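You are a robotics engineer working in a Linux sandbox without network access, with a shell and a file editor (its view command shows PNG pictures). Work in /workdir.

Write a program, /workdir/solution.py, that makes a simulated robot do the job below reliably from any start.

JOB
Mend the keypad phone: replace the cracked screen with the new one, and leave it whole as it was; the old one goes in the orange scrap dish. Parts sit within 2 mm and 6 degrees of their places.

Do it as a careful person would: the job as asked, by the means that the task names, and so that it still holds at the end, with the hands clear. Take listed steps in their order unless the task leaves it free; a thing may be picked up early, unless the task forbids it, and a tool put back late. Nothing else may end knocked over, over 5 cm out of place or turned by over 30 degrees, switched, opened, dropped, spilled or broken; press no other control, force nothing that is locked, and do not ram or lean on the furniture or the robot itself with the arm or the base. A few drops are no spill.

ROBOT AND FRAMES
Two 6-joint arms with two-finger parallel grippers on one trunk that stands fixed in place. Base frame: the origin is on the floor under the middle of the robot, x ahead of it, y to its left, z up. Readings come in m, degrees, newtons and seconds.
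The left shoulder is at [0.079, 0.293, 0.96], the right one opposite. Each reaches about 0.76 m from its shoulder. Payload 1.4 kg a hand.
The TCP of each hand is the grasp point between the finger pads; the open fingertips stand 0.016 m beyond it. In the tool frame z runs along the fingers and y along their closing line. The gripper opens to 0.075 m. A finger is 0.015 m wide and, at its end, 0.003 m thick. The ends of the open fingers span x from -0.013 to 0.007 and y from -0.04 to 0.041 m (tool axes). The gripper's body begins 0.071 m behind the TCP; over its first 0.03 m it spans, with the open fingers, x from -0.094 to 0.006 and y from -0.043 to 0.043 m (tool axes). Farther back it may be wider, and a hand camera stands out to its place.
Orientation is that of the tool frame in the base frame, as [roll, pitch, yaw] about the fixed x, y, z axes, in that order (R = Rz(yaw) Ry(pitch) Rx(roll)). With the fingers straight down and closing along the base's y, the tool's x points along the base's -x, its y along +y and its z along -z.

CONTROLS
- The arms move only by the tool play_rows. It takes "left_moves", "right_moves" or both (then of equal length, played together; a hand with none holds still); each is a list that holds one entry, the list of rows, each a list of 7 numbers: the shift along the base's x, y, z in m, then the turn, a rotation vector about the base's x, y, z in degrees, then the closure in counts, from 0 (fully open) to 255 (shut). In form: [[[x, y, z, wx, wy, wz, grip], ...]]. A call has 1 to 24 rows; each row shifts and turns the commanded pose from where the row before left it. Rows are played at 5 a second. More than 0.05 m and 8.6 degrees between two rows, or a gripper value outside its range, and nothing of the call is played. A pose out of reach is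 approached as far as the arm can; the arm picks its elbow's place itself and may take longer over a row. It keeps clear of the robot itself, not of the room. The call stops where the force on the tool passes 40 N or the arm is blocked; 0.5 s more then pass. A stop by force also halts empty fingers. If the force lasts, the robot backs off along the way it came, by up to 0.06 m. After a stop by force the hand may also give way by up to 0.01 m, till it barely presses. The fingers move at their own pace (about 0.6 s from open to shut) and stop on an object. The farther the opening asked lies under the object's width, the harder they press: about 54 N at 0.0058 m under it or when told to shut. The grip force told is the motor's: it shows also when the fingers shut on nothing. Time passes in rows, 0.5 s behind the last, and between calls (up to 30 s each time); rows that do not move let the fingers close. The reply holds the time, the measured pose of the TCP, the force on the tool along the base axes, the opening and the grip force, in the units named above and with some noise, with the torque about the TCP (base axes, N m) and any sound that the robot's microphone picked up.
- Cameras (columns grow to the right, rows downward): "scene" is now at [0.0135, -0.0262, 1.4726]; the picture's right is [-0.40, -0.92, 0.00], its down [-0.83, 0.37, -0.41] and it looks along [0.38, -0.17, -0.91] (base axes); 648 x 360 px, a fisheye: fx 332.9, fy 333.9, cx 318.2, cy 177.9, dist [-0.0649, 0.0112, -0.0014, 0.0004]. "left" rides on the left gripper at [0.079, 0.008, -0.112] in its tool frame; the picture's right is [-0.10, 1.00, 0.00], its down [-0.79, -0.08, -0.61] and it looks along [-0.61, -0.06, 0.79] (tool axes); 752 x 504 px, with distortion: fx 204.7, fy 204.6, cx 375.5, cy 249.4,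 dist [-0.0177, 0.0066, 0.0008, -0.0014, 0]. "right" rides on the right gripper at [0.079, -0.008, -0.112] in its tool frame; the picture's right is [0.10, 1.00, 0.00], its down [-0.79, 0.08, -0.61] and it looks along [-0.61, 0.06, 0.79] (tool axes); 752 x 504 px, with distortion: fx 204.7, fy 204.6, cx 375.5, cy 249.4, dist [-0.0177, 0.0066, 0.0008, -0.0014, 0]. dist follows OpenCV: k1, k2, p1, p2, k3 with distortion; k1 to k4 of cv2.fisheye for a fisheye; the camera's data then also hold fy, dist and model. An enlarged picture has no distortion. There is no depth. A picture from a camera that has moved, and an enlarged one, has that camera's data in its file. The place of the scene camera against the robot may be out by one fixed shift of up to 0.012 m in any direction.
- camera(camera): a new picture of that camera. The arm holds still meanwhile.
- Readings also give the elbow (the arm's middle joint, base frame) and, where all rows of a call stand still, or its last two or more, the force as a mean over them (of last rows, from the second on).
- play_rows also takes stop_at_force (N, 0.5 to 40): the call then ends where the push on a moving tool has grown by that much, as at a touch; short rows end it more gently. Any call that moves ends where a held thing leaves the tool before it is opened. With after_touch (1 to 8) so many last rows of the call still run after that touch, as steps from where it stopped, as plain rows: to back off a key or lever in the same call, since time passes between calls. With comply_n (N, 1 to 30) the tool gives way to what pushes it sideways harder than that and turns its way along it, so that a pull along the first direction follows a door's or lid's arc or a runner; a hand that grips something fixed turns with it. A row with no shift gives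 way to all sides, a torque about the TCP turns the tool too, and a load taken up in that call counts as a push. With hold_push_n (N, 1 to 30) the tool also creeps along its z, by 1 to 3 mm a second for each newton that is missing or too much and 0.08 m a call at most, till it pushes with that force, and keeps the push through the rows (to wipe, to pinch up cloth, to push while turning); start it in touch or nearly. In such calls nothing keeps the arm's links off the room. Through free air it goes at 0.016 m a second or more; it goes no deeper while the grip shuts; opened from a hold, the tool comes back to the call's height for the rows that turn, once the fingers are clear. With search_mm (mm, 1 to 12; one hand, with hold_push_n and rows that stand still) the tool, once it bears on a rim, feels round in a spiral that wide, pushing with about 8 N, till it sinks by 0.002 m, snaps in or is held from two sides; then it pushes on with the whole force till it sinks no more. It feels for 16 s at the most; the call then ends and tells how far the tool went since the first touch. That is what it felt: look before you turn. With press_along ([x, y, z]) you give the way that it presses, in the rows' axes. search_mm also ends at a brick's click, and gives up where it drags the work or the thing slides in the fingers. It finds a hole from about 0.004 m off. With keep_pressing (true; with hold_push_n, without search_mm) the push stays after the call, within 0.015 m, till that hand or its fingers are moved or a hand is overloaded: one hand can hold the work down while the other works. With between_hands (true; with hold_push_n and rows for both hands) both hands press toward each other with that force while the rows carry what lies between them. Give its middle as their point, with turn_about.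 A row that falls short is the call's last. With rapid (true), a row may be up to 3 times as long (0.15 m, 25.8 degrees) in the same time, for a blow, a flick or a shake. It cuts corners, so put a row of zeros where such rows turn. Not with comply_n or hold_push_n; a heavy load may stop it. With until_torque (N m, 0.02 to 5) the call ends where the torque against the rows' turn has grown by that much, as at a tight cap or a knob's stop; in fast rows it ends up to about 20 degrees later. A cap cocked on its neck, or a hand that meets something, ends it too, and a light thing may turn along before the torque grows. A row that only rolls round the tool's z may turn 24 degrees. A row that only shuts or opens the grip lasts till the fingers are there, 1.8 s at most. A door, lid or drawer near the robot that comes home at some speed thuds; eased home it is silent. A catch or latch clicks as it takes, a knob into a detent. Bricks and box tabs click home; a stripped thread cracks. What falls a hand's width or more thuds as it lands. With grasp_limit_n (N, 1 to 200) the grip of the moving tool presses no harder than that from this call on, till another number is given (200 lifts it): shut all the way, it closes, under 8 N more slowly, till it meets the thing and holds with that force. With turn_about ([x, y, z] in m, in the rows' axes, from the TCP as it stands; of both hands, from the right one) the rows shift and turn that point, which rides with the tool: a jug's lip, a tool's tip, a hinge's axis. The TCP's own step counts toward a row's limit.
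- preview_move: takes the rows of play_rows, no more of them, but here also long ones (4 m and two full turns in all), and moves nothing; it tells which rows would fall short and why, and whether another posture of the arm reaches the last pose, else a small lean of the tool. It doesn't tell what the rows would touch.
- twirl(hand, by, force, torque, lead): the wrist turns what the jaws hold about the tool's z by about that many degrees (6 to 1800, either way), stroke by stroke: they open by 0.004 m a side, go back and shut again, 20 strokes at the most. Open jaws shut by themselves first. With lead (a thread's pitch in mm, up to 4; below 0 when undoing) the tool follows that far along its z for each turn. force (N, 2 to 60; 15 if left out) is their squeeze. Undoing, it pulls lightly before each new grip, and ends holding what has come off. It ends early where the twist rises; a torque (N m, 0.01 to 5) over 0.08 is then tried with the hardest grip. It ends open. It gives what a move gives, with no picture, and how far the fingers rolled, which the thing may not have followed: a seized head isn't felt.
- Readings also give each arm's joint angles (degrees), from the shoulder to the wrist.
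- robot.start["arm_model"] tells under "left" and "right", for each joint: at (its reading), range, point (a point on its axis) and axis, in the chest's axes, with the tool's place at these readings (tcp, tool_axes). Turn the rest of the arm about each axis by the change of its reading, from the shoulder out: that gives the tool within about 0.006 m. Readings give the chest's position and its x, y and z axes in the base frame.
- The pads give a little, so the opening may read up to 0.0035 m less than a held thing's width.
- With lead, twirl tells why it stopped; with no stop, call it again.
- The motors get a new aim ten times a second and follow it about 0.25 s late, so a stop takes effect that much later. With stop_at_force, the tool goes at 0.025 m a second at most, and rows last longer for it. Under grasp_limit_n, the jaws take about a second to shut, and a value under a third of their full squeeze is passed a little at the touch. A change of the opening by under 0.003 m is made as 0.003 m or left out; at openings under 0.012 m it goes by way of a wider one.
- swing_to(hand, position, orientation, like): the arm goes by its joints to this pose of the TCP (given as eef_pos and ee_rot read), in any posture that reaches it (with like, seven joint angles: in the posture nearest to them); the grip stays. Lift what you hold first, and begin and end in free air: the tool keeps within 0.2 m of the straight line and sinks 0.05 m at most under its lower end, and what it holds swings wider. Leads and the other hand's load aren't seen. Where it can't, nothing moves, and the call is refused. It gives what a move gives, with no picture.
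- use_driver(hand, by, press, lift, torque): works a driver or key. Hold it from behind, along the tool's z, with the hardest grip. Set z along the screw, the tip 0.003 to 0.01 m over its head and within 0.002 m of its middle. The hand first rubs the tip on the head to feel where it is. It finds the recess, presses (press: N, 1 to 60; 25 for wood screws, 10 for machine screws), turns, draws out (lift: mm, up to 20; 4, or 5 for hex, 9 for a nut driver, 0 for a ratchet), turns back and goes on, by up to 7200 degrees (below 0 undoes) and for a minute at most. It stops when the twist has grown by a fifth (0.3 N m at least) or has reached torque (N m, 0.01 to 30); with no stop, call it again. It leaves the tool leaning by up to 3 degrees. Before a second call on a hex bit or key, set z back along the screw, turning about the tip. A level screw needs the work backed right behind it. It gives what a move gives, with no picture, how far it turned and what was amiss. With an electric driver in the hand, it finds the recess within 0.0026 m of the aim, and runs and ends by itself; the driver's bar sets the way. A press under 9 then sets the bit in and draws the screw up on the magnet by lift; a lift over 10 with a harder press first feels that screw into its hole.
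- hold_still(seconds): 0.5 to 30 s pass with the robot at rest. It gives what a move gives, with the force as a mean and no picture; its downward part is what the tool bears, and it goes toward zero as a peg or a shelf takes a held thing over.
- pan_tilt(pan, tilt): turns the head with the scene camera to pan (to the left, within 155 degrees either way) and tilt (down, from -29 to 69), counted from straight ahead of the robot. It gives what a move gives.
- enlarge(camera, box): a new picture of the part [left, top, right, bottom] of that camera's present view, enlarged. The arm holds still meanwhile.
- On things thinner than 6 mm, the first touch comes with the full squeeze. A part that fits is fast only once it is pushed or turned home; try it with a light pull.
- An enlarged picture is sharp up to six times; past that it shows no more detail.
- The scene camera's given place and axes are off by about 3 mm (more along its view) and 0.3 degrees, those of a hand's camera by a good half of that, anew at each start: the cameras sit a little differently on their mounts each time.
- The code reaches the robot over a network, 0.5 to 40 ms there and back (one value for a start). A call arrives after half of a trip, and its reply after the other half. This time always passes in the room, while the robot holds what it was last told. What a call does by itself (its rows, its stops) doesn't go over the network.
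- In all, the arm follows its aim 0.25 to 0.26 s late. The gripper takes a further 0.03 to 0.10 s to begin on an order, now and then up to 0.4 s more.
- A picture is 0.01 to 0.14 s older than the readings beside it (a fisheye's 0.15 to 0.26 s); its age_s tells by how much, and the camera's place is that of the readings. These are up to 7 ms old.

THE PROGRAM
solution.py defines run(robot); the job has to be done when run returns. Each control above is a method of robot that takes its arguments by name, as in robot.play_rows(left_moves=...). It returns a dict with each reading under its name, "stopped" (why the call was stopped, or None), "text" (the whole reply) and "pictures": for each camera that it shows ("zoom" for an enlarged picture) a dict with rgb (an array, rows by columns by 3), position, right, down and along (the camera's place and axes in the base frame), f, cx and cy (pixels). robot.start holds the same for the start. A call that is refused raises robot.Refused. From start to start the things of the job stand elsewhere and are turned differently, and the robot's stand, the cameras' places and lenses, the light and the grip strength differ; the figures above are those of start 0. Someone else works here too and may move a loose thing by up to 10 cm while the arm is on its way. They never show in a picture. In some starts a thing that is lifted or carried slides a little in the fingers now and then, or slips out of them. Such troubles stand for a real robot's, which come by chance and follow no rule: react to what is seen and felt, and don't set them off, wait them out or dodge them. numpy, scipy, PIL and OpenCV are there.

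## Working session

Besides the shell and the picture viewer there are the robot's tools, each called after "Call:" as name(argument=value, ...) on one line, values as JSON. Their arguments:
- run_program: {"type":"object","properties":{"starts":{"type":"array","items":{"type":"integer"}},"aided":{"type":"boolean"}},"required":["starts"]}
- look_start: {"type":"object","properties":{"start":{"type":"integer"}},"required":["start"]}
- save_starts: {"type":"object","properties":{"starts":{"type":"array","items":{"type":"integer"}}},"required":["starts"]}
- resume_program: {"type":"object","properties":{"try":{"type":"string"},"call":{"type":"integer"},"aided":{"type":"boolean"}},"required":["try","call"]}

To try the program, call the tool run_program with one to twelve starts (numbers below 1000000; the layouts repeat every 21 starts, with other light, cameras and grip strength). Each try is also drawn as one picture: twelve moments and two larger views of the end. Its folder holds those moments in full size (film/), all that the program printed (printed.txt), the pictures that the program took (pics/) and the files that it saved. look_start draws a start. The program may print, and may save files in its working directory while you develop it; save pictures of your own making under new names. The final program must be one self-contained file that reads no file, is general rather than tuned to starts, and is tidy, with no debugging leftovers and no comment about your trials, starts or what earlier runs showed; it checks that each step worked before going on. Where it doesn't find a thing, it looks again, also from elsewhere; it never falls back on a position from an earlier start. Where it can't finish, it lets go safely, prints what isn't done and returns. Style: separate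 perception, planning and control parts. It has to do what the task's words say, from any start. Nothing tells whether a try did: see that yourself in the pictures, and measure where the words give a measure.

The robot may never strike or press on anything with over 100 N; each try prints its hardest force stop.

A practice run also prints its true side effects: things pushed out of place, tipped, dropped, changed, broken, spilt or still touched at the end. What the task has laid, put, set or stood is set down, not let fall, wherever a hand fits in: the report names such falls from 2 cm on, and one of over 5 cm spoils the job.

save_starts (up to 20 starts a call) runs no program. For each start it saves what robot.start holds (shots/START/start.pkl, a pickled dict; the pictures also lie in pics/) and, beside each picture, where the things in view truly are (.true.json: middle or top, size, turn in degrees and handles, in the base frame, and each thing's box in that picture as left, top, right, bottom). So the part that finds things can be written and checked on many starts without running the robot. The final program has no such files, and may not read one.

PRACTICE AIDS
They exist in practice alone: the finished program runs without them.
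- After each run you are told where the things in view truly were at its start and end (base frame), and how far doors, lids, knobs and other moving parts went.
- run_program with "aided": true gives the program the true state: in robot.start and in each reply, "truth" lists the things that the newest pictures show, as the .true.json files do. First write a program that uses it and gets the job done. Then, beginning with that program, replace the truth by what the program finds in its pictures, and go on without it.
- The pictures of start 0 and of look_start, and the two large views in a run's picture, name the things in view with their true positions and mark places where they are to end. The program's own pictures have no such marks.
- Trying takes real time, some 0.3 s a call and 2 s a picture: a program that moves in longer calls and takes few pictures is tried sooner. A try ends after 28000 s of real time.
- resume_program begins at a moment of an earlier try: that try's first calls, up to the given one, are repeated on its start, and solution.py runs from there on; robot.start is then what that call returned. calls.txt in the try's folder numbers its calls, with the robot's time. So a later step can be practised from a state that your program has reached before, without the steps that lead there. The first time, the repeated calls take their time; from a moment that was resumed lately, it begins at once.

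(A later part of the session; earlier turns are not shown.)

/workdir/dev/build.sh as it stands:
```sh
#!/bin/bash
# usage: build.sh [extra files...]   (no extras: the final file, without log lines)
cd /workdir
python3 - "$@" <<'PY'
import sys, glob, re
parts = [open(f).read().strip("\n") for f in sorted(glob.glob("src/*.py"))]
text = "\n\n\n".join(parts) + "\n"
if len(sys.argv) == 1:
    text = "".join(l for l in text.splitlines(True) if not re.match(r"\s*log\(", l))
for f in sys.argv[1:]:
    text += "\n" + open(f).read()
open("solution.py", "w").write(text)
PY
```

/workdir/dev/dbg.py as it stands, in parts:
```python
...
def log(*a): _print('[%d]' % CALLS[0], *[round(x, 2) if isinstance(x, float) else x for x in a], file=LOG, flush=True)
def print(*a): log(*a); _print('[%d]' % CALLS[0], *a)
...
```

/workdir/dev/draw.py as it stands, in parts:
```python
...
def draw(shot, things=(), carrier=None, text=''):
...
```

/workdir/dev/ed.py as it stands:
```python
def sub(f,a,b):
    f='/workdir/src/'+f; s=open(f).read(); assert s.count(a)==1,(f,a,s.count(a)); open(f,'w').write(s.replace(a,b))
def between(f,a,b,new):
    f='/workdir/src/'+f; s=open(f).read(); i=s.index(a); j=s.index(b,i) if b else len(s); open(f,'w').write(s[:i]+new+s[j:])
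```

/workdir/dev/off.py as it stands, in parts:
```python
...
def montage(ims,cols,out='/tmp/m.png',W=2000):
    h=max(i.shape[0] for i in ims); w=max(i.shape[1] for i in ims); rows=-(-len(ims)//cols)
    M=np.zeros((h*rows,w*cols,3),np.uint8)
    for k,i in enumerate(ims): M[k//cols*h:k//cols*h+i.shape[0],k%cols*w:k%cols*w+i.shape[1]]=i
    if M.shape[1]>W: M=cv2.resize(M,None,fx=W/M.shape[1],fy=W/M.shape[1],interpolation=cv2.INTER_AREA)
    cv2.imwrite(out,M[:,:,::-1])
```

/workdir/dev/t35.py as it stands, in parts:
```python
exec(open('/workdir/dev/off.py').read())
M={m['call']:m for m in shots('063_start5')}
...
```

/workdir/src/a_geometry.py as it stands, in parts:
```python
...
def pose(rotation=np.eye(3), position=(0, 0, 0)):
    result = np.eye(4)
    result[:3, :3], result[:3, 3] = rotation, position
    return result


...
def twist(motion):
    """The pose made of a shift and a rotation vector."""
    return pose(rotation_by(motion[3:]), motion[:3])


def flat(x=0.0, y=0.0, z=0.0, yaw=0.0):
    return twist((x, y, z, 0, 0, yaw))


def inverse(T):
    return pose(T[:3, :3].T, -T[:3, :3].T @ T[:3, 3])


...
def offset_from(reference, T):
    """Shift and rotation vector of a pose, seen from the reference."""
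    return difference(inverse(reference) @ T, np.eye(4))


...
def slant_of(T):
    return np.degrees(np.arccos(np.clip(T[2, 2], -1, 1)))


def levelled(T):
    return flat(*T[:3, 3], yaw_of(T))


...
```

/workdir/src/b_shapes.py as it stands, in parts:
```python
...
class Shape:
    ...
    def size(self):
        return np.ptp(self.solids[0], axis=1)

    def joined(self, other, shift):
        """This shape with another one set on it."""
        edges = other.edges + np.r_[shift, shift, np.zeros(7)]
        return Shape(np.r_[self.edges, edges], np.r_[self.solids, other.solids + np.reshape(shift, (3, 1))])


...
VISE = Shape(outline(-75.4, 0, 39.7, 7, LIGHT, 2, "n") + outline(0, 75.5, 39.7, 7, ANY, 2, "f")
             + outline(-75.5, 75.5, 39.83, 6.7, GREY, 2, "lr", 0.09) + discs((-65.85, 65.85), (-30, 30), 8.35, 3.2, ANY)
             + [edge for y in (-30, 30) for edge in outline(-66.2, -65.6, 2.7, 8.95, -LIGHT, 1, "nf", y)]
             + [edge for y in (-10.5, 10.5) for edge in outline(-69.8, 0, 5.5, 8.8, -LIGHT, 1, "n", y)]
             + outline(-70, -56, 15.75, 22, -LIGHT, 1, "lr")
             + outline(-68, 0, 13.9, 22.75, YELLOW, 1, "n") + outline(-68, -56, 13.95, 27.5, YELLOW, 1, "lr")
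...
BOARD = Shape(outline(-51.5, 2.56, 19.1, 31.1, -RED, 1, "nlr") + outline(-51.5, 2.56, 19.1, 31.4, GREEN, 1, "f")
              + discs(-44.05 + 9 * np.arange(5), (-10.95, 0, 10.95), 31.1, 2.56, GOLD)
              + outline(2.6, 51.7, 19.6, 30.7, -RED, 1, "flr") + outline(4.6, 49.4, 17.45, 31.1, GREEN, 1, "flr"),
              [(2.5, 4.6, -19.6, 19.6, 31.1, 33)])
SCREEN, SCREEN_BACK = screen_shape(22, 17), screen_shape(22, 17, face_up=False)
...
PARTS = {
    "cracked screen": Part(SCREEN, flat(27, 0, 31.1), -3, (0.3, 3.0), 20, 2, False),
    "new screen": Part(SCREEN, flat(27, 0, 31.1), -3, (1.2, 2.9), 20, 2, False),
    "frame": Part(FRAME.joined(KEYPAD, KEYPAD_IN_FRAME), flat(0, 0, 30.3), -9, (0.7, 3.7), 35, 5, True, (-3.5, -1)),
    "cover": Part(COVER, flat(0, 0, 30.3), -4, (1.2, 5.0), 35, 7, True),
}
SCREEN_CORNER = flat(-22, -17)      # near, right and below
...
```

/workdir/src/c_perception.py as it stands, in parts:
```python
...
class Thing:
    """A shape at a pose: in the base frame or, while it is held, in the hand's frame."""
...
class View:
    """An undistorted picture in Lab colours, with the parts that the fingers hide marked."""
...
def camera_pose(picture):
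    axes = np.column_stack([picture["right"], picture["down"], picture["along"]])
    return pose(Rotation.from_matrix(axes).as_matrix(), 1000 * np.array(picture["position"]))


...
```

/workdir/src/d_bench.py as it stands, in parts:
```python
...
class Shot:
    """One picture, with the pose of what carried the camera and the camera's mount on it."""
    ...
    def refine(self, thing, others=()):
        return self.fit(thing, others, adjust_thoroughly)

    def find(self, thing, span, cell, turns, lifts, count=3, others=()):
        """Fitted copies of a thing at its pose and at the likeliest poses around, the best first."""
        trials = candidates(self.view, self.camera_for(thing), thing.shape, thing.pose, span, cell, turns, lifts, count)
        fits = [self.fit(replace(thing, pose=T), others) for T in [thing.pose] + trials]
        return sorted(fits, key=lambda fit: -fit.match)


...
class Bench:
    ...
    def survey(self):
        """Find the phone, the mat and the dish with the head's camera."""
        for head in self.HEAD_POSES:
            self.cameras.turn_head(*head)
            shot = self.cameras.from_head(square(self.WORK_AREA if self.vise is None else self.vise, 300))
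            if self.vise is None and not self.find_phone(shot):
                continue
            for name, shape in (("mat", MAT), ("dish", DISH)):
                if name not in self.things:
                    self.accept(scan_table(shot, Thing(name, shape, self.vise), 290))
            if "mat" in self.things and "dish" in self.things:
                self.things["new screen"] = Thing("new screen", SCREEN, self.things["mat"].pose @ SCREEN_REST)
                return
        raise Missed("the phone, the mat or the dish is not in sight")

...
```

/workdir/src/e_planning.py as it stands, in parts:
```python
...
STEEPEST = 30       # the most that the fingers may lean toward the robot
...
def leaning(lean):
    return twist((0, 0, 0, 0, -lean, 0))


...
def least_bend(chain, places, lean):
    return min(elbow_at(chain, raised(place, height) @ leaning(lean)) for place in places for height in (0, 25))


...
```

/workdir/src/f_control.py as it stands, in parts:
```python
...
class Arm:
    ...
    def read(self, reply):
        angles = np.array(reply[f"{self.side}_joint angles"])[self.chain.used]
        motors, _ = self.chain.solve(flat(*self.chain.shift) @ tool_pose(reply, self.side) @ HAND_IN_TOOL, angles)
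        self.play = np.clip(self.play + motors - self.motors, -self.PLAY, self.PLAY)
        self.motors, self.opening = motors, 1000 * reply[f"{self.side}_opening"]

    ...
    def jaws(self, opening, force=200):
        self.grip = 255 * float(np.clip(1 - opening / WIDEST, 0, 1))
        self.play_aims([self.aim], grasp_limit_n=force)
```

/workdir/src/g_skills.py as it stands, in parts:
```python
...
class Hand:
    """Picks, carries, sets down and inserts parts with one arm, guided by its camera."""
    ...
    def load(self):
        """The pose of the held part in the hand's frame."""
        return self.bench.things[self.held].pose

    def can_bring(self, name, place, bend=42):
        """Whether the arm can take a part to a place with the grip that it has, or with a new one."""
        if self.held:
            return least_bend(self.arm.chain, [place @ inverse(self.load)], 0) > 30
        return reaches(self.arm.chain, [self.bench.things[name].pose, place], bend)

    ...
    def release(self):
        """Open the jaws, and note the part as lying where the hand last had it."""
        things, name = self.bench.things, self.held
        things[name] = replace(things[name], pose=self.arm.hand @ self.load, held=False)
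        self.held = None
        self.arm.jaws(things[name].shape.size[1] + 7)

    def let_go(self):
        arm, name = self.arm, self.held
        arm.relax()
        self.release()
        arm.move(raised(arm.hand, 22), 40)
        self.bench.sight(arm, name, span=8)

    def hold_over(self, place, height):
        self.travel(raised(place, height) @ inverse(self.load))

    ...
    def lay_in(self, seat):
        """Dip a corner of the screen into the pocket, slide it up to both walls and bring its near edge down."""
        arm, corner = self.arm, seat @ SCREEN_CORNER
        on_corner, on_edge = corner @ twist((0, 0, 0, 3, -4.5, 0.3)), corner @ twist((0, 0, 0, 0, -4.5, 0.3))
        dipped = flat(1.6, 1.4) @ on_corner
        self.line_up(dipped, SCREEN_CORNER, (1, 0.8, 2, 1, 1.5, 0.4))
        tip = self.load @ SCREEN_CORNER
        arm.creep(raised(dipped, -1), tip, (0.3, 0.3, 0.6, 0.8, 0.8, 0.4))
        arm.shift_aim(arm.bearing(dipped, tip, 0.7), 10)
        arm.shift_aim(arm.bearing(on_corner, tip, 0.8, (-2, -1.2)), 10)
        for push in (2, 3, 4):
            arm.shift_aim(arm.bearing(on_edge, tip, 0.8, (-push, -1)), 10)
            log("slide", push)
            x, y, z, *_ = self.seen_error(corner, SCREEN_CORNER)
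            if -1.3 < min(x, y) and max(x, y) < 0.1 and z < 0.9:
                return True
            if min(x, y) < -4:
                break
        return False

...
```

View /tmp/m.png

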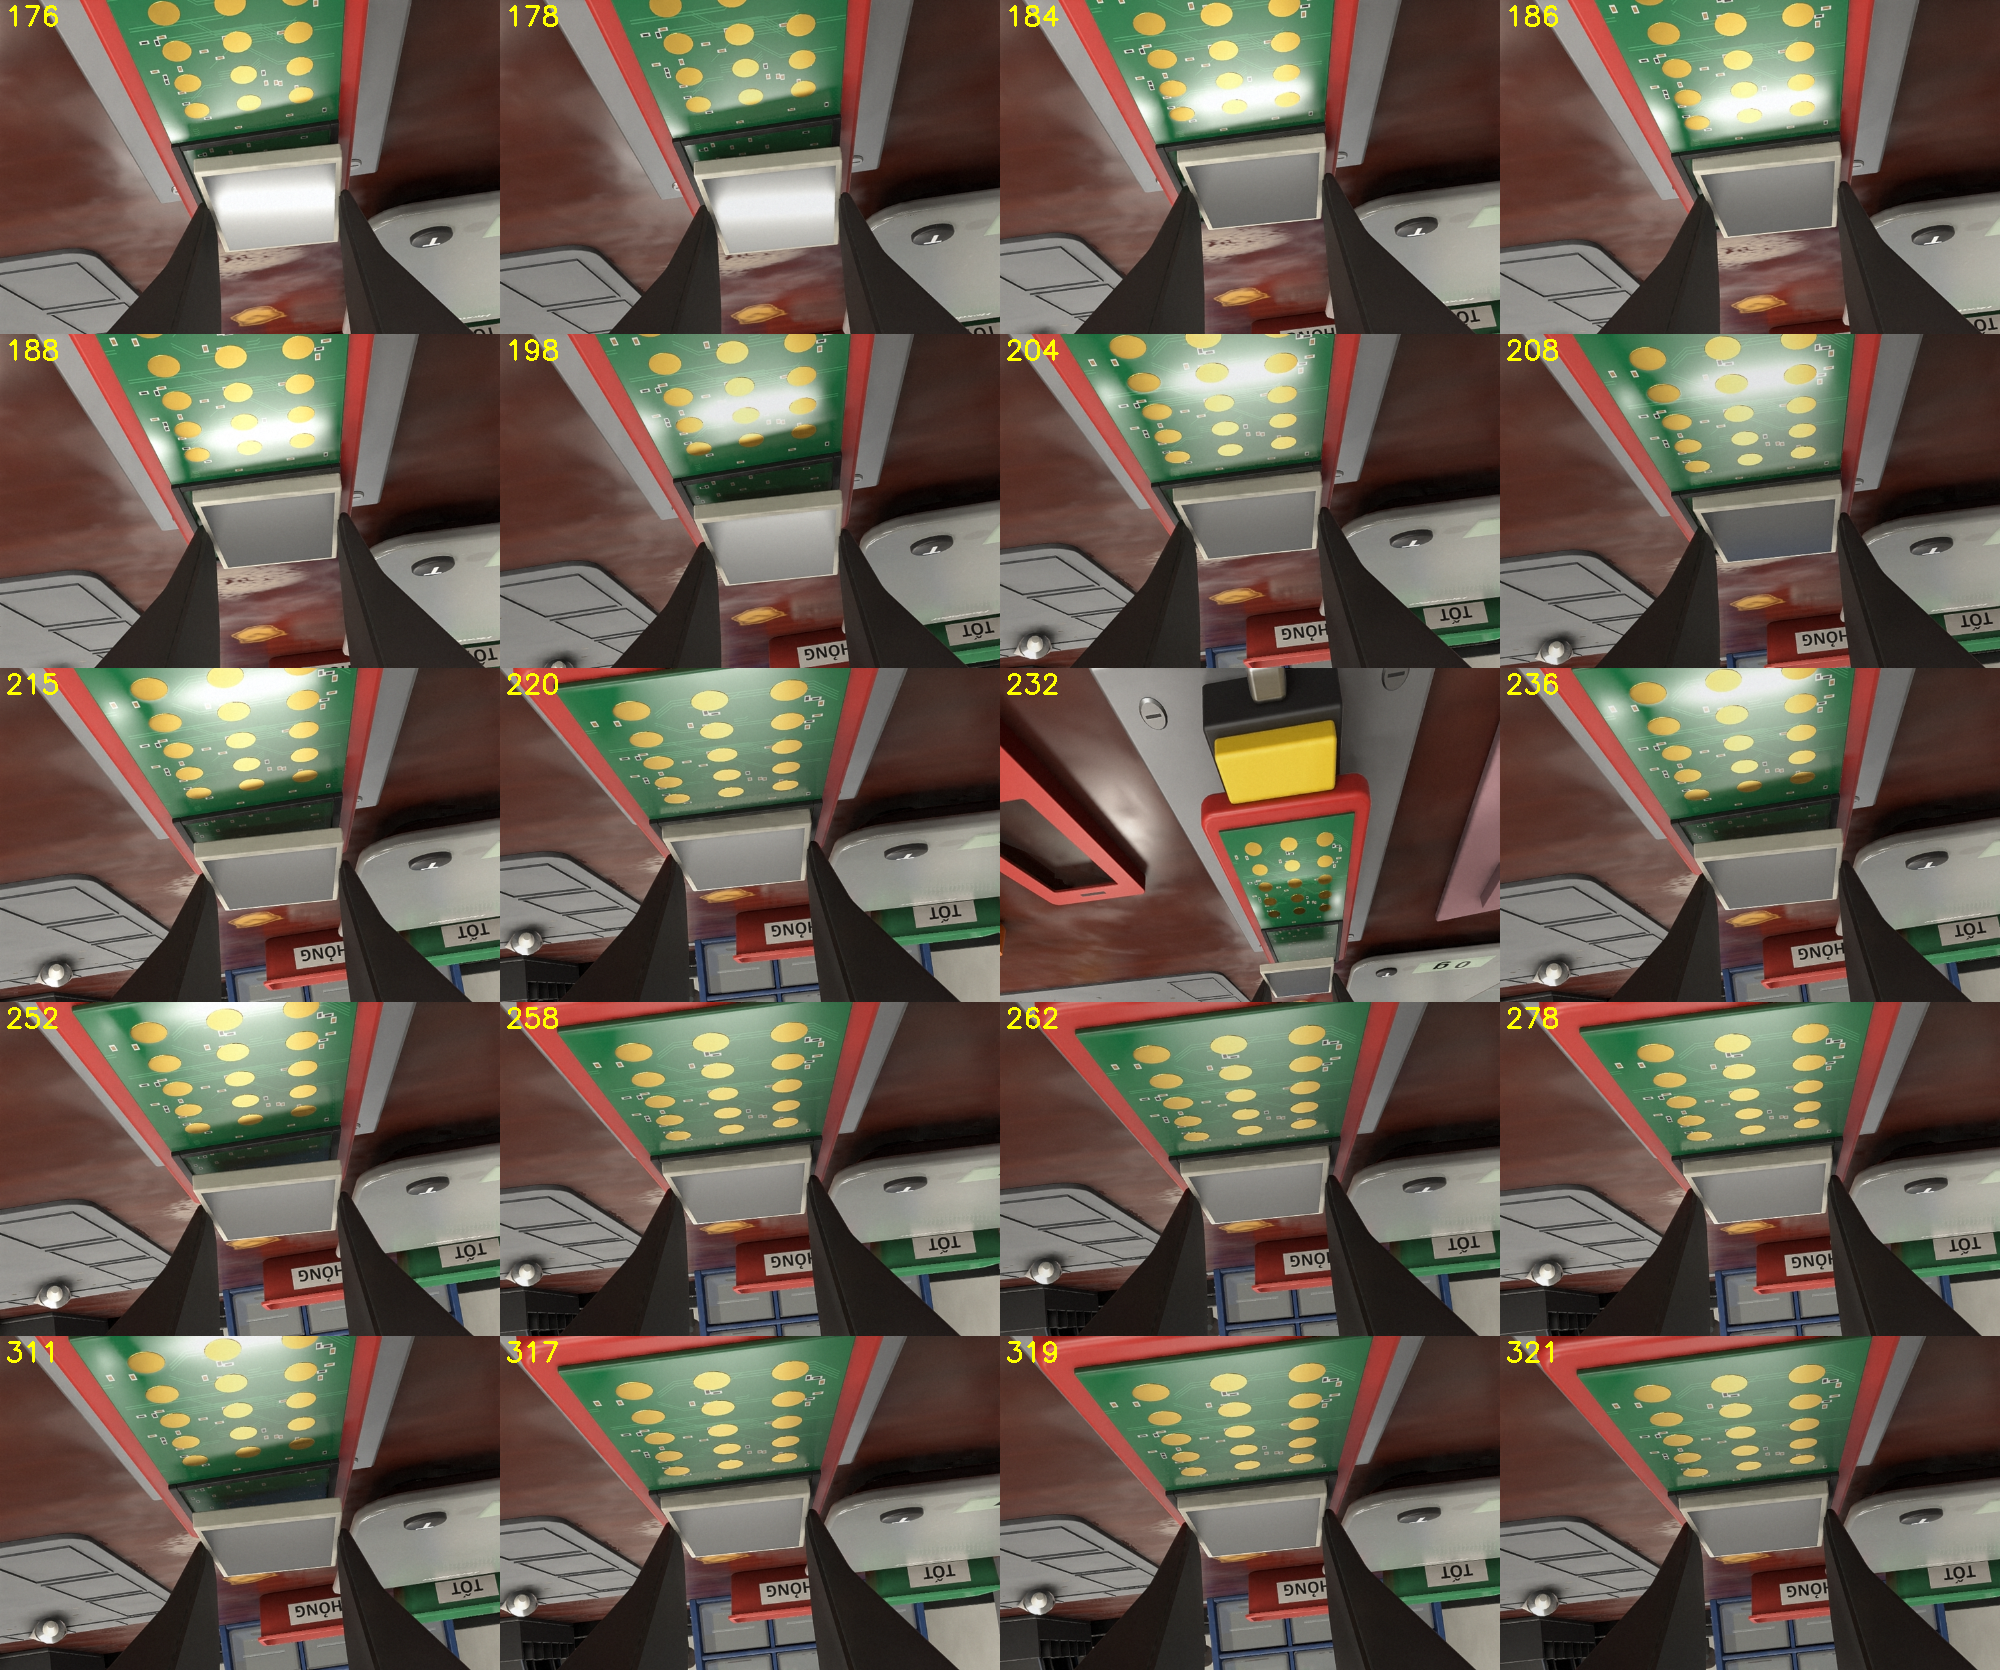

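```bash
cd /workdir; cat runs/065_start95/pics/184_zoom.json; cat dev/draw.py; cat > dev/t40.py <<'EOF'
exec(open('/workdir/dev/off.py').read())
np.set_printoptions(precision=2, suppress=True, linewidth=200)
run=sys.argv[1]; vise=flat(*map(float,sys.argv[2].split(',')),750)
ims=[]
for n in map(int,sys.argv[3].split(',')):
    j=json.load(open(f'runs/{run}/pics/{n:03d}_zoom.json')); j['rgb']=np.array(Image.open(f'runs/{run}/pics/{n:03d}_zoom.png').convert('RGB'))
    sh=Shot(View(j),camera_pose(j))
    ph=Thing('phone',VISE.joined(BOARD,(0,0,0)),vise,(8,8,8,4,4,4))
    fit=sh.refine(sh.find(ph,25,1.2,np.linspace(-5,5,5),np.linspace(-16,16,9),4)[0])
    seat=fit.pose@PARTS['new screen'].seat
    sc=Thing('new screen',SCREEN,seat@SCREEN_CORNER@twist((0,0,0,0,-2,0))@inverse(SCREEN_CORNER))
    s=sh.refine(sc,[fit]); fit=sh.refine(fit,[s]); seat=fit.pose@PARTS['new screen'].seat
    print(n,round(fit.match,2),round(s.match,2),offset_from(seat@SCREEN_CORNER,s.pose@SCREEN_CORNER))
    ims.append(draw(sh,[fit,s],text=str(n)))
montage(ims,3)
EOF
python3 dev/t40.py 065_start95 515,50 184,186,188,204,206,208,220,222,317,319,321
```

```text
{"position": [0.4052, 0.0417, 0.8463], "right": [0.0007, 0.997, 0.0776], "down": [0.2904, -0.0744, 0.954], "along": [0.9569, 0.0218, -0.2896], "f": 854.0, "cx": 390.0, "cy": 392.2, "age_s": 0.079}
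np.set_printoptions(precision=2, suppress=True, linewidth=200)
def draw(shot, things=(), carrier=None, text=''):
    v = shot.view
    im = (np.clip(cv2.cvtColor(v.lab, cv2.COLOR_Lab2RGB), 0, 1) * 255).astype(np.uint8)
    cs, _ = cv2.findContours(v.clear, cv2.RETR_LIST, cv2.CHAIN_APPROX_SIMPLE); cv2.drawContours(im, cs, -1, (160, 160, 0), 1)
    carrier = shot.carrier if carrier is None else carrier
    placed = [(t.shape, inverse(shot.mount if t.held else carrier @ shot.mount) @ t.pose) for t in things]
    for i, (shape, T) in enumerate(placed):
        tr = Trace(v, shape, T, placed[:i] + placed[i + 1:], 3)
        if not len(tr.points): continue
        miss, w, _ = tr.compare(T)
        for (x, y), m, ww in zip(tr.base, miss, w):
            cv2.circle(im, (int(x * 16), int(y * 16)), 20, (0, 255, 255) if abs(m) < 1.3 and ww > 0 else (255, 0, 255), -1, cv2.LINE_AA, 4)
    cv2.putText(im, text + ' ' + ' '.join('%s %.2f' % (t.name[:6], t.match) for t in things), (5, 18), 0, .55, (0, 255, 0), 1, cv2.LINE_AA)
    return im
184 0.87 0.91 [ 0.13  2.03  0.1   1.95 -0.5   0.69]
186 0.88 0.91 [-0.13  2.07  0.25  1.67 -0.53  0.41]
188 0.88 0.91 [-0.2   2.07  0.27  1.61 -0.55  0.41]
204 0.83 0.91 [ 0.51  2.04  0.04  1.71 -2.52  0.54]
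206 0.82 0.91 [-0.18  2.07  0.18  1.66 -0.96  0.45]
208 0.82 0.91 [-0.03  2.1   0.13  1.48 -0.77  0.43]
220 0.84 0.9 [ 1.49 -0.31 -0.45  1.12 -5.53  0.33]
222 0.85 0.9 [ 1.01 -0.31 -0.41  0.91 -5.35  0.48]
317 0.84 0.9 [ 0.91 -0.31 -0.53  1.29 -5.44  0.67]
319 0.87 0.9 [ 0.78 -0.34 -0.25  0.77 -5.74  0.57]
321 0.86 0.9 [-0.14 -0.34 -0.14  0.8  -5.4   0.42]
```

```bash
cd /workdir; ls runs | cut -d_ -f1 | sort | uniq -c | tail -14 | tr '\n' ' '; echo; python3 - <<'EOF'
import glob,re
rows=[]
for f in sorted(glob.glob('/workdir/runs/0[56]*_start*/log.txt')):
    run=f.split('/')[-2]
    if int(run[:3])<53: continue
    L=open(f).read().splitlines()
    g=None; sl=[]
    for i,l in enumerate(L):
        if 'grip new screen' in l: g=l.split()[5]; sl=[]
        if ' slide ' in l and i+1<len(L) and 'seen' in L[i+1]:
            m=re.findall(r'\[([^\]]*)\]',L[i+1]); e=list(map(float,m[1].split())); ld=list(map(float,m[2].split()))
            sl.append((e[0],e[1],e[2],ld[2]))
        if 'seated new screen' in l and g:
            rows.append((len(sl),run,g,sl))
import collections
print(collections.Counter(r[0] for r in rows))
for r in rows:
    if r[0]>2: print(r)
import numpy as np
print(np.histogram([float(r[2]) for r in rows],bins=np.arange(1,3.1,0.25)))
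EOF
```

```text
     12 053      12 054      12 055      12 056       1 057      12 058      12 059      12 060       1 061      12 062      12 063      12 064      12 065       1 066 
Counter({1: 62, 2: 21, 3: 6, 5: 1, 4: 1})
(5, '053_start27', '1.41', [(0.37, -0.3, -0.05, -29.72), (0.36, -0.36, -0.39, -29.54), (0.34, -0.36, -0.37, -29.48), (0.88, -0.28, -0.17, -33.73), (-0.49, -0.28, -0.15, -35.46)])
(3, '054_start42', '1.61', [(0.49, -0.24, -0.09, -31.57), (0.25, -0.26, -0.1, -31.92), (-0.76, -0.26, -0.1, -31.95)])
(3, '055_start46', '1.68', [(0.38, -0.34, -0.19, -25.4), (0.34, -0.34, -0.2, -25.57), (-0.29, -0.32, 0.0, -25.4)])
(3, '058_start74', '2.29', [(1.33, -0.29, -0.06, -33.11), (0.89, -0.3, -0.06, -33.37), (-0.61, -0.28, -0.03, -34.55)])
(3, '058_start79', '1.87', [(0.5, -0.27, -0.12, -32.76), (0.14, -0.27, -0.12, -33.86), (-0.63, -0.26, -0.06, -33.94)])
(3, '059_start6', '2.11', [(0.7, -0.34, -0.18, -24.79), (0.38, -0.33, -0.06, -24.78), (-0.18, -0.34, -0.07, -24.33)])
(3, '063_start13', '2.13', [(0.19, -0.32, 0.0, -27.62), (0.3, -0.33, -0.12, -28.75), (-0.18, -0.33, -0.18, -28.65)])
(4, '064_start84', '2.51', [(0.17, -1.59, -3.95, -27.84), (-0.12, -1.54, -3.7, -28.2), (-0.17, -1.59, -3.86, -28.25), (-0.33, -0.3, -0.02, -36.6)])
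(array([ 0, 12, 13, 11, 21, 18, 10,  6]), array([1.  , 1.25, 1.5 , 1.75, 2.  , 2.25, 2.5 , 2.75, 3.  ]))
```

```bash
cd /workdir; python3 - <<'EOF'
exec(open('/workdir/dev/ed.py').read())
sub('g_skills.py','''    def can_bring(self, name, place, bend=42):''','''    def tipped(self, place):
        """A place for the held part, tipped over its far edge if it has pivoted too far in the jaws."""
        edge = flat(x=self.bench.things[self.held].shape.size[0] / 2)
        return place @ edge @ leaning(min(STEEPEST + 4 - slant_of(self.load), 0)) @ inverse(edge)

    def can_bring(self, name, place, bend=42):''')
sub('g_skills.py','''least_bend(self.arm.chain, [place @ inverse(self.load)], 0) > 30''','''least_bend(self.arm.chain, [self.tipped(place) @ inverse(self.load)], 0) > 30''')
sub('g_skills.py','''        arm, name = self.arm, self.held
        self.hold_over(place, 12)
''','''        arm, name, place = self.arm, self.held, self.tipped(place)
        self.hold_over(place, 12)
''')
sub('g_skills.py','''pose=self.arm.hand @ self.load, held=False)''','''pose=levelled(self.arm.hand @ self.load), held=False)''')
sub('g_skills.py','''note the part as lying where the hand last had it.''','''note the part as lying flat where the hand last had it.''')
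sub('g_skills.py','''dipped = flat(1.6, 1.4) @ on_corner''','''dipped = flat(1.6, 1.1) @ on_corner''')
sub('g_skills.py','''            if min(x, y) < -4:
''','''            if min(x, y) < -4 or y > 1.6:    # it lies on a wall, or a fingertip is caught in the pocket
''')
EOF
cat > dev/stub.py <<'EOF'
_lay = Hand.lay_in; _n = [0]
def _lay2(self, seat):
    r = _lay(self, seat); _n[0] += 1
    return r and _n[0] > 3
Hand.lay_in = _lay2
EOF
dev/build.sh dev/draw.py dev/dbg.py dev/stub.py
```

```text
(no output)
```

Call:
run_program(starts=[95,93,102,92])

```text
start 95: the program ran to its end; ended at 486 s after 317 calls; force stops 0; side effects: none; picture: runs/067_start95/film.png
truly, at the start (base frame, m): new screen middle [0.537, 0.162, 0.766], turned -79.0 degrees; keypad middle [0.488, 0.05, 0.786], turned -90.0 degrees; front cover middle [0.515, 0.05, 0.784], turned -90.0 degrees; cracked screen middle [0.542, 0.05, 0.783], turned -90.0 degrees; orange scrap dish top [0.494, -0.161, 0.754], turned -83.0 degrees; screen rest middle [0.474, 0.183, 0.757], turned -79.0 degrees; scrap dish middle [0.494, -0.161, 0.76], turned -83.0 degrees; kitchen scale tare button middle [0.634, 0.115, 0.769], slid to -0.0 (shut 0.0, open 0.002)
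truly, at the end (base frame, m): new screen middle [0.542, 0.05, 0.783], turned -90.0 degrees; keypad middle [0.488, 0.05, 0.786], turned -90.0 degrees; screen frame middle [0.515, 0.05, 0.783], turned -90.0 degrees; front cover middle [0.515, 0.05, 0.784], turned -90.0 degrees; cracked screen middle [0.495, -0.161, 0.756], turned -68.0 degrees; orange scrap dish top [0.494, -0.161, 0.754], turned -83.0 degrees; scrap dish middle [0.494, -0.161, 0.76], turned -83.0 degrees; screen rest middle [0.474, 0.183, 0.757], turned -79.0 degrees
truly, parts that move: kitchen scale tare button slides from 0 (shut) to 2 (open) mm: -0 at the start, -0 to -0 on the way, -0 at the end
[200] Trouble: the new screen did not go into its place.
[317] The phone is mended.

start 93: the program ran to its end; ended at 512 s after 321 calls; force stops 0; side effects: none; picture: runs/067_start93/film.png
truly, at the start (base frame, m): new screen middle [0.553, 0.159, 0.766], turned -92.0 degrees; keypad middle [0.488, 0.05, 0.786], turned -90.0 degrees; front cover middle [0.515, 0.05, 0.784], turned -90.0 degrees; cracked screen middle [0.542, 0.05, 0.783], turned -90.0 degrees; orange scrap dish top [0.559, -0.085, 0.754], turned -87.0 degrees; screen rest middle [0.496, 0.194, 0.757], turned -92.0 degrees; kitchen scale tare button middle [0.634, 0.115, 0.769], slid to -0.0 (shut 0.0, open 0.002); scrap dish middle [0.559, -0.085, 0.76], turned -87.0 degrees
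truly, at the end (base frame, m): new screen middle [0.542, 0.05, 0.783], turned -90.0 degrees; keypad middle [0.489, 0.05, 0.786], turned -90.0 degrees; screen frame middle [0.515, 0.05, 0.783], turned -90.0 degrees; front cover middle [0.515, 0.05, 0.784], turned -90.0 degrees; cracked screen middle [0.558, -0.087, 0.756], turned -71.0 degrees; orange scrap dish top [0.56, -0.085, 0.754], turned -87.0 degrees; screen rest middle [0.496, 0.194, 0.757], turned -92.0 degrees
truly, parts that move: kitchen scale tare button slides from 0 (shut) to 2 (open) mm: -0 at the start, -0 to -0 on the way, -0 at the end; tweezer leg turns from 0 (shut) to 3 (open) degrees: -0 at the start, -0 to -0 on the way, -0 at the end
[99] Trouble: stopped in row 6 (left hand): the held thing left the tool; the commanded pose is now the measured one.
[200] Trouble: the new screen did not go into its place.
[321] The phone is mended.

start 102: the program ran to its end; ended at 457 s after 291 calls; force stops 0; side effects: none; picture: runs/067_start102/film.png
truly, at the start (base frame, m): new screen middle [0.55, 0.228, 0.766], turned -83.0 degrees; keypad middle [0.488, 0.1, 0.786], turned -90.0 degrees; front cover middle [0.515, 0.1, 0.784], turned -90.0 degrees; cracked screen middle [0.542, 0.1, 0.783], turned -90.0 degrees; orange scrap dish top [0.56, -0.055, 0.754], turned -85.0 degrees; screen rest middle [0.488, 0.254, 0.757], turned -83.0 degrees; kitchen scale tare button middle [0.634, 0.165, 0.769], slid to -0.0 (shut 0.0, open 0.002); scrap dish middle [0.56, -0.055, 0.76], turned -85.0 degrees; kitchen scale middle [0.72, 0.22, 0.759], turned -90.0 degrees
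truly, at the end (base frame, m): new screen middle [0.542, 0.1, 0.783], turned -90.0 degrees; keypad middle [0.488, 0.1, 0.786], turned -90.0 degrees; screen frame middle [0.515, 0.1, 0.783], turned -90.0 degrees; front cover middle [0.515, 0.1, 0.784], turned -90.0 degrees; cracked screen middle [0.558, -0.057, 0.756], turned -69.0 degrees; orange scrap dish top [0.56, -0.055, 0.754], turned -85.0 degrees; screen rest middle [0.488, 0.254, 0.757], turned -83.0 degrees
truly, parts that move: kitchen scale tare button slides from 0 (shut) to 2 (open) mm: -0 at the start, -0 to -0 on the way, -0 at the end
[191] Trouble: the new screen did not go into its place.
[291] The phone is mended.

start 92: the program ran to its end; ended at 423 s after 283 calls; force stops 0; side effects: none; picture: runs/067_start92/film.png
truly, at the start (base frame, m): new screen middle [0.439, 0.196, 0.766], turned -100.0 degrees; keypad middle [0.388, 0.1, 0.786], turned -90.0 degrees; front cover middle [0.415, 0.1, 0.784], turned -90.0 degrees; cracked screen middle [0.442, 0.1, 0.783], turned -90.0 degrees; orange scrap dish top [0.34, -0.001, 0.754], turned -105.0 degrees; screen rest middle [0.387, 0.239, 0.757], turned -100.0 degrees; scrap dish middle [0.34, -0.001, 0.76], turned -105.0 degrees; kitchen scale tare button middle [0.534, 0.165, 0.769], slid to -0.0 (shut 0.0, open 0.002); kitchen scale middle [0.62, 0.22, 0.759], turned -90.0 degrees
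truly, at the end (base frame, m): new screen middle [0.442, 0.1, 0.783], turned -90.0 degrees; keypad middle [0.388, 0.1, 0.786], turned -90.0 degrees; screen frame middle [0.415, 0.1, 0.783], turned -90.0 degrees; front cover middle [0.415, 0.1, 0.784], turned -90.0 degrees; cracked screen middle [0.341, -0.003, 0.756], turned -120.0 degrees; orange scrap dish top [0.34, -0.001, 0.754], turned -105.0 degrees; screen rest middle [0.387, 0.239, 0.757], turned -100.0 degrees; scrap dish middle [0.34, -0.001, 0.76], turned -105.0 degrees; kitchen scale tare button middle [0.534, 0.165, 0.769], slid to -0.0 (shut 0.0, open 0.002)
truly, parts that move: kitchen scale tare button slides from 0 (shut) to 2 (open) mm: -0 at the start, -0 to -0 on the way, -0 at the end; tweezer leg turns from 0 (shut) to 3 (open) degrees: -0 at the start, -0 to -0 on the way, -0 at the end
[163] Trouble: the new screen did not go into its place.
[283] The phone is mended.
```

```bash
cd /workdir; for s in 95 93; do sed -n '/put in the new/,/press the frame/p' runs/067_start$s/log.txt | grep -v "end \(left\|right\)" | grep -v slide | cut -c1-130; done
```

```text
[125] == put in the new screen None
[141] grip new screen 32.9 1.88 2.17 0.92
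[148]   seen [ 0.15  1.04 -0.08  0.2   0.07  0.02] [ -2.34   1.93 -30.36] 0.91
[151]   seen [-0.9   0.19 -1.   -0.19 -0.01 -0.07] [ -2.24   1.88 -30.42] 0.91
[156]   seen [ 0.12 -0.3  -0.07  1.   -2.65  0.39] [ -1.86   1.73 -33.  ] 0.75
[158]   seen [-0.18 -0.29 -0.04  0.62 -2.59  0.1 ] [ -1.86   1.75 -33.12] 0.85
[162]   seen [-2.68 -4.41 -2.83 -0.12  0.27 -0.43] [ -2.35   1.93 -33.2 ] 0.76
[164]   seen [ 0.14 -0.8   0.61 -0.3  -0.15 -0.05] [ -2.64   2.09 -33.03] 0.74
[166]   seen [-0.13 -0.03 -0.37  0.09  0.06 -0.12] [ -2.46   2.   -33.1 ] 0.76
[171]   seen [ 0.37 -0.31 -0.16  1.11 -3.01  0.4 ] [ -1.87   1.72 -35.2 ] 0.92
[173]   seen [ 0.01 -0.31 -0.15  1.01 -3.    0.19] [ -1.88   1.74 -35.38] 0.92
[177]   seen [-1.83 -3.3  -1.38 -0.45  0.36 -0.57] [ -2.27   1.86 -35.45] 0.85
[181]   seen [ 0.18 -1.03  0.67 -0.39  0.09  0.01] [ -2.63   2.03 -35.4 ] 0.83
[183]   seen [ 0.25 -0.32  0.74 -0.09  0.05  0.03] [ -2.45   1.96 -35.4 ] 0.82
[188]   seen [-0.52 -0.29 -0.17  0.97 -3.73  0.11] [ -2.     1.76 -36.88] 0.91
[196] touch new screen [-0.4   1.05 -2.5   0.09  0.07  0.32]
[200] Trouble: the new screen did not go into its place.
[202] == put in the new screen 322.3
[211] grip new screen 33.2 0.82 1.8 0.74
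[218] grip new screen 32.9 2.35 2.82 0.73
[225]   seen [-0.7  -0.44 -0.37  0.12  0.94 -0.4 ] [ -1.     2.2  -30.11] 0.89
[228]   seen [-1.17  0.67 -1.65  0.27  0.81  0.02] [ -1.07   2.23 -30.09] 0.9
[230]   seen [ 0.24  0.26 -1.15  0.15  0.46  0.05] [ -1.08   2.23 -30.1 ] 0.9
[235]   seen [-0.76 -0.27 -0.    0.62 -1.87 -0.04] [ -0.56   2.02 -32.92] 0.87
[240] seated new screen 0.92 [-0.38 -0.18  0.18 -0.09 -0.22 -0.06]
[240] == press the frame back on None
[134] == put in the new screen None
[150] grip new screen 32.9 2.02 2.05 0.92
[157]   seen [-1.04  1.02 -3.02  0.08  0.62  0.02] [ -2.41   2.03 -30.25] 0.89
[159]   seen [-0.36 -0.76 -0.09 -0.45  0.44 -0.2 ] [ -2.52   2.08 -30.21] 0.9
[164]   seen [-0.22 -0.24 -0.05  1.2  -2.12  0.33] [ -1.93   1.8  -32.84] 0.83
[168]   seen [-1.6  -4.01  0.67 -0.68 -0.05 -0.63] [ -2.64   2.13 -32.71] 0.77
[170]   seen [ 0.67 -0.73  0.1   0.38 -0.35  0.17] [ -2.6    2.13 -32.79] 0.79
[175]   seen [-0.62 -0.3  -0.16  1.04 -2.48  0.25] [ -1.99   1.86 -35.18] 0.88
[179]   seen [-0.88 -3.63  1.21 -0.65  0.1  -0.19] [ -2.28   1.95 -35.39] 0.87
[181]   seen [-0.12  0.31 -0.53  0.21 -0.2   0.13] [ -2.62   2.15 -35.22] 0.84
[186]   seen [-0.02 -0.28 -0.29  0.79 -2.84  0.21] [ -2.25   1.94 -37.61] 0.9
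[195] touch new screen [-1.49  1.36 -3.61  0.09  0.46  0.18]
[196] touch new screen [-1.27  1.23 -4.89  0.09  0.45  0.18]
[200] Trouble: the new screen did not go into its place.
[202] == put in the new screen 337.6
[212] grip new screen 32.9 2.11 2.81 0.76
[219]   seen [-0.68 -0.15  1.16  0.32  0.82 -0.16] [ -1.9    2.21 -29.93] 0.88
[224]   seen [-0.8  -0.26 -0.05  0.9  -1.71 -0.06] [ -1.11   1.82 -32.82] 0.87
[229] seated new screen 0.9 [-0.72 -0.19  0.38 -0.09 -0.27  0.06]
[229] == press the frame back on None
```

```bash
cd /workdir; dev/build.sh dev/draw.py dev/dbg.py; df -h . | tail -1
```

```text
/dev/vda        252G   12G   70G  15% /
```

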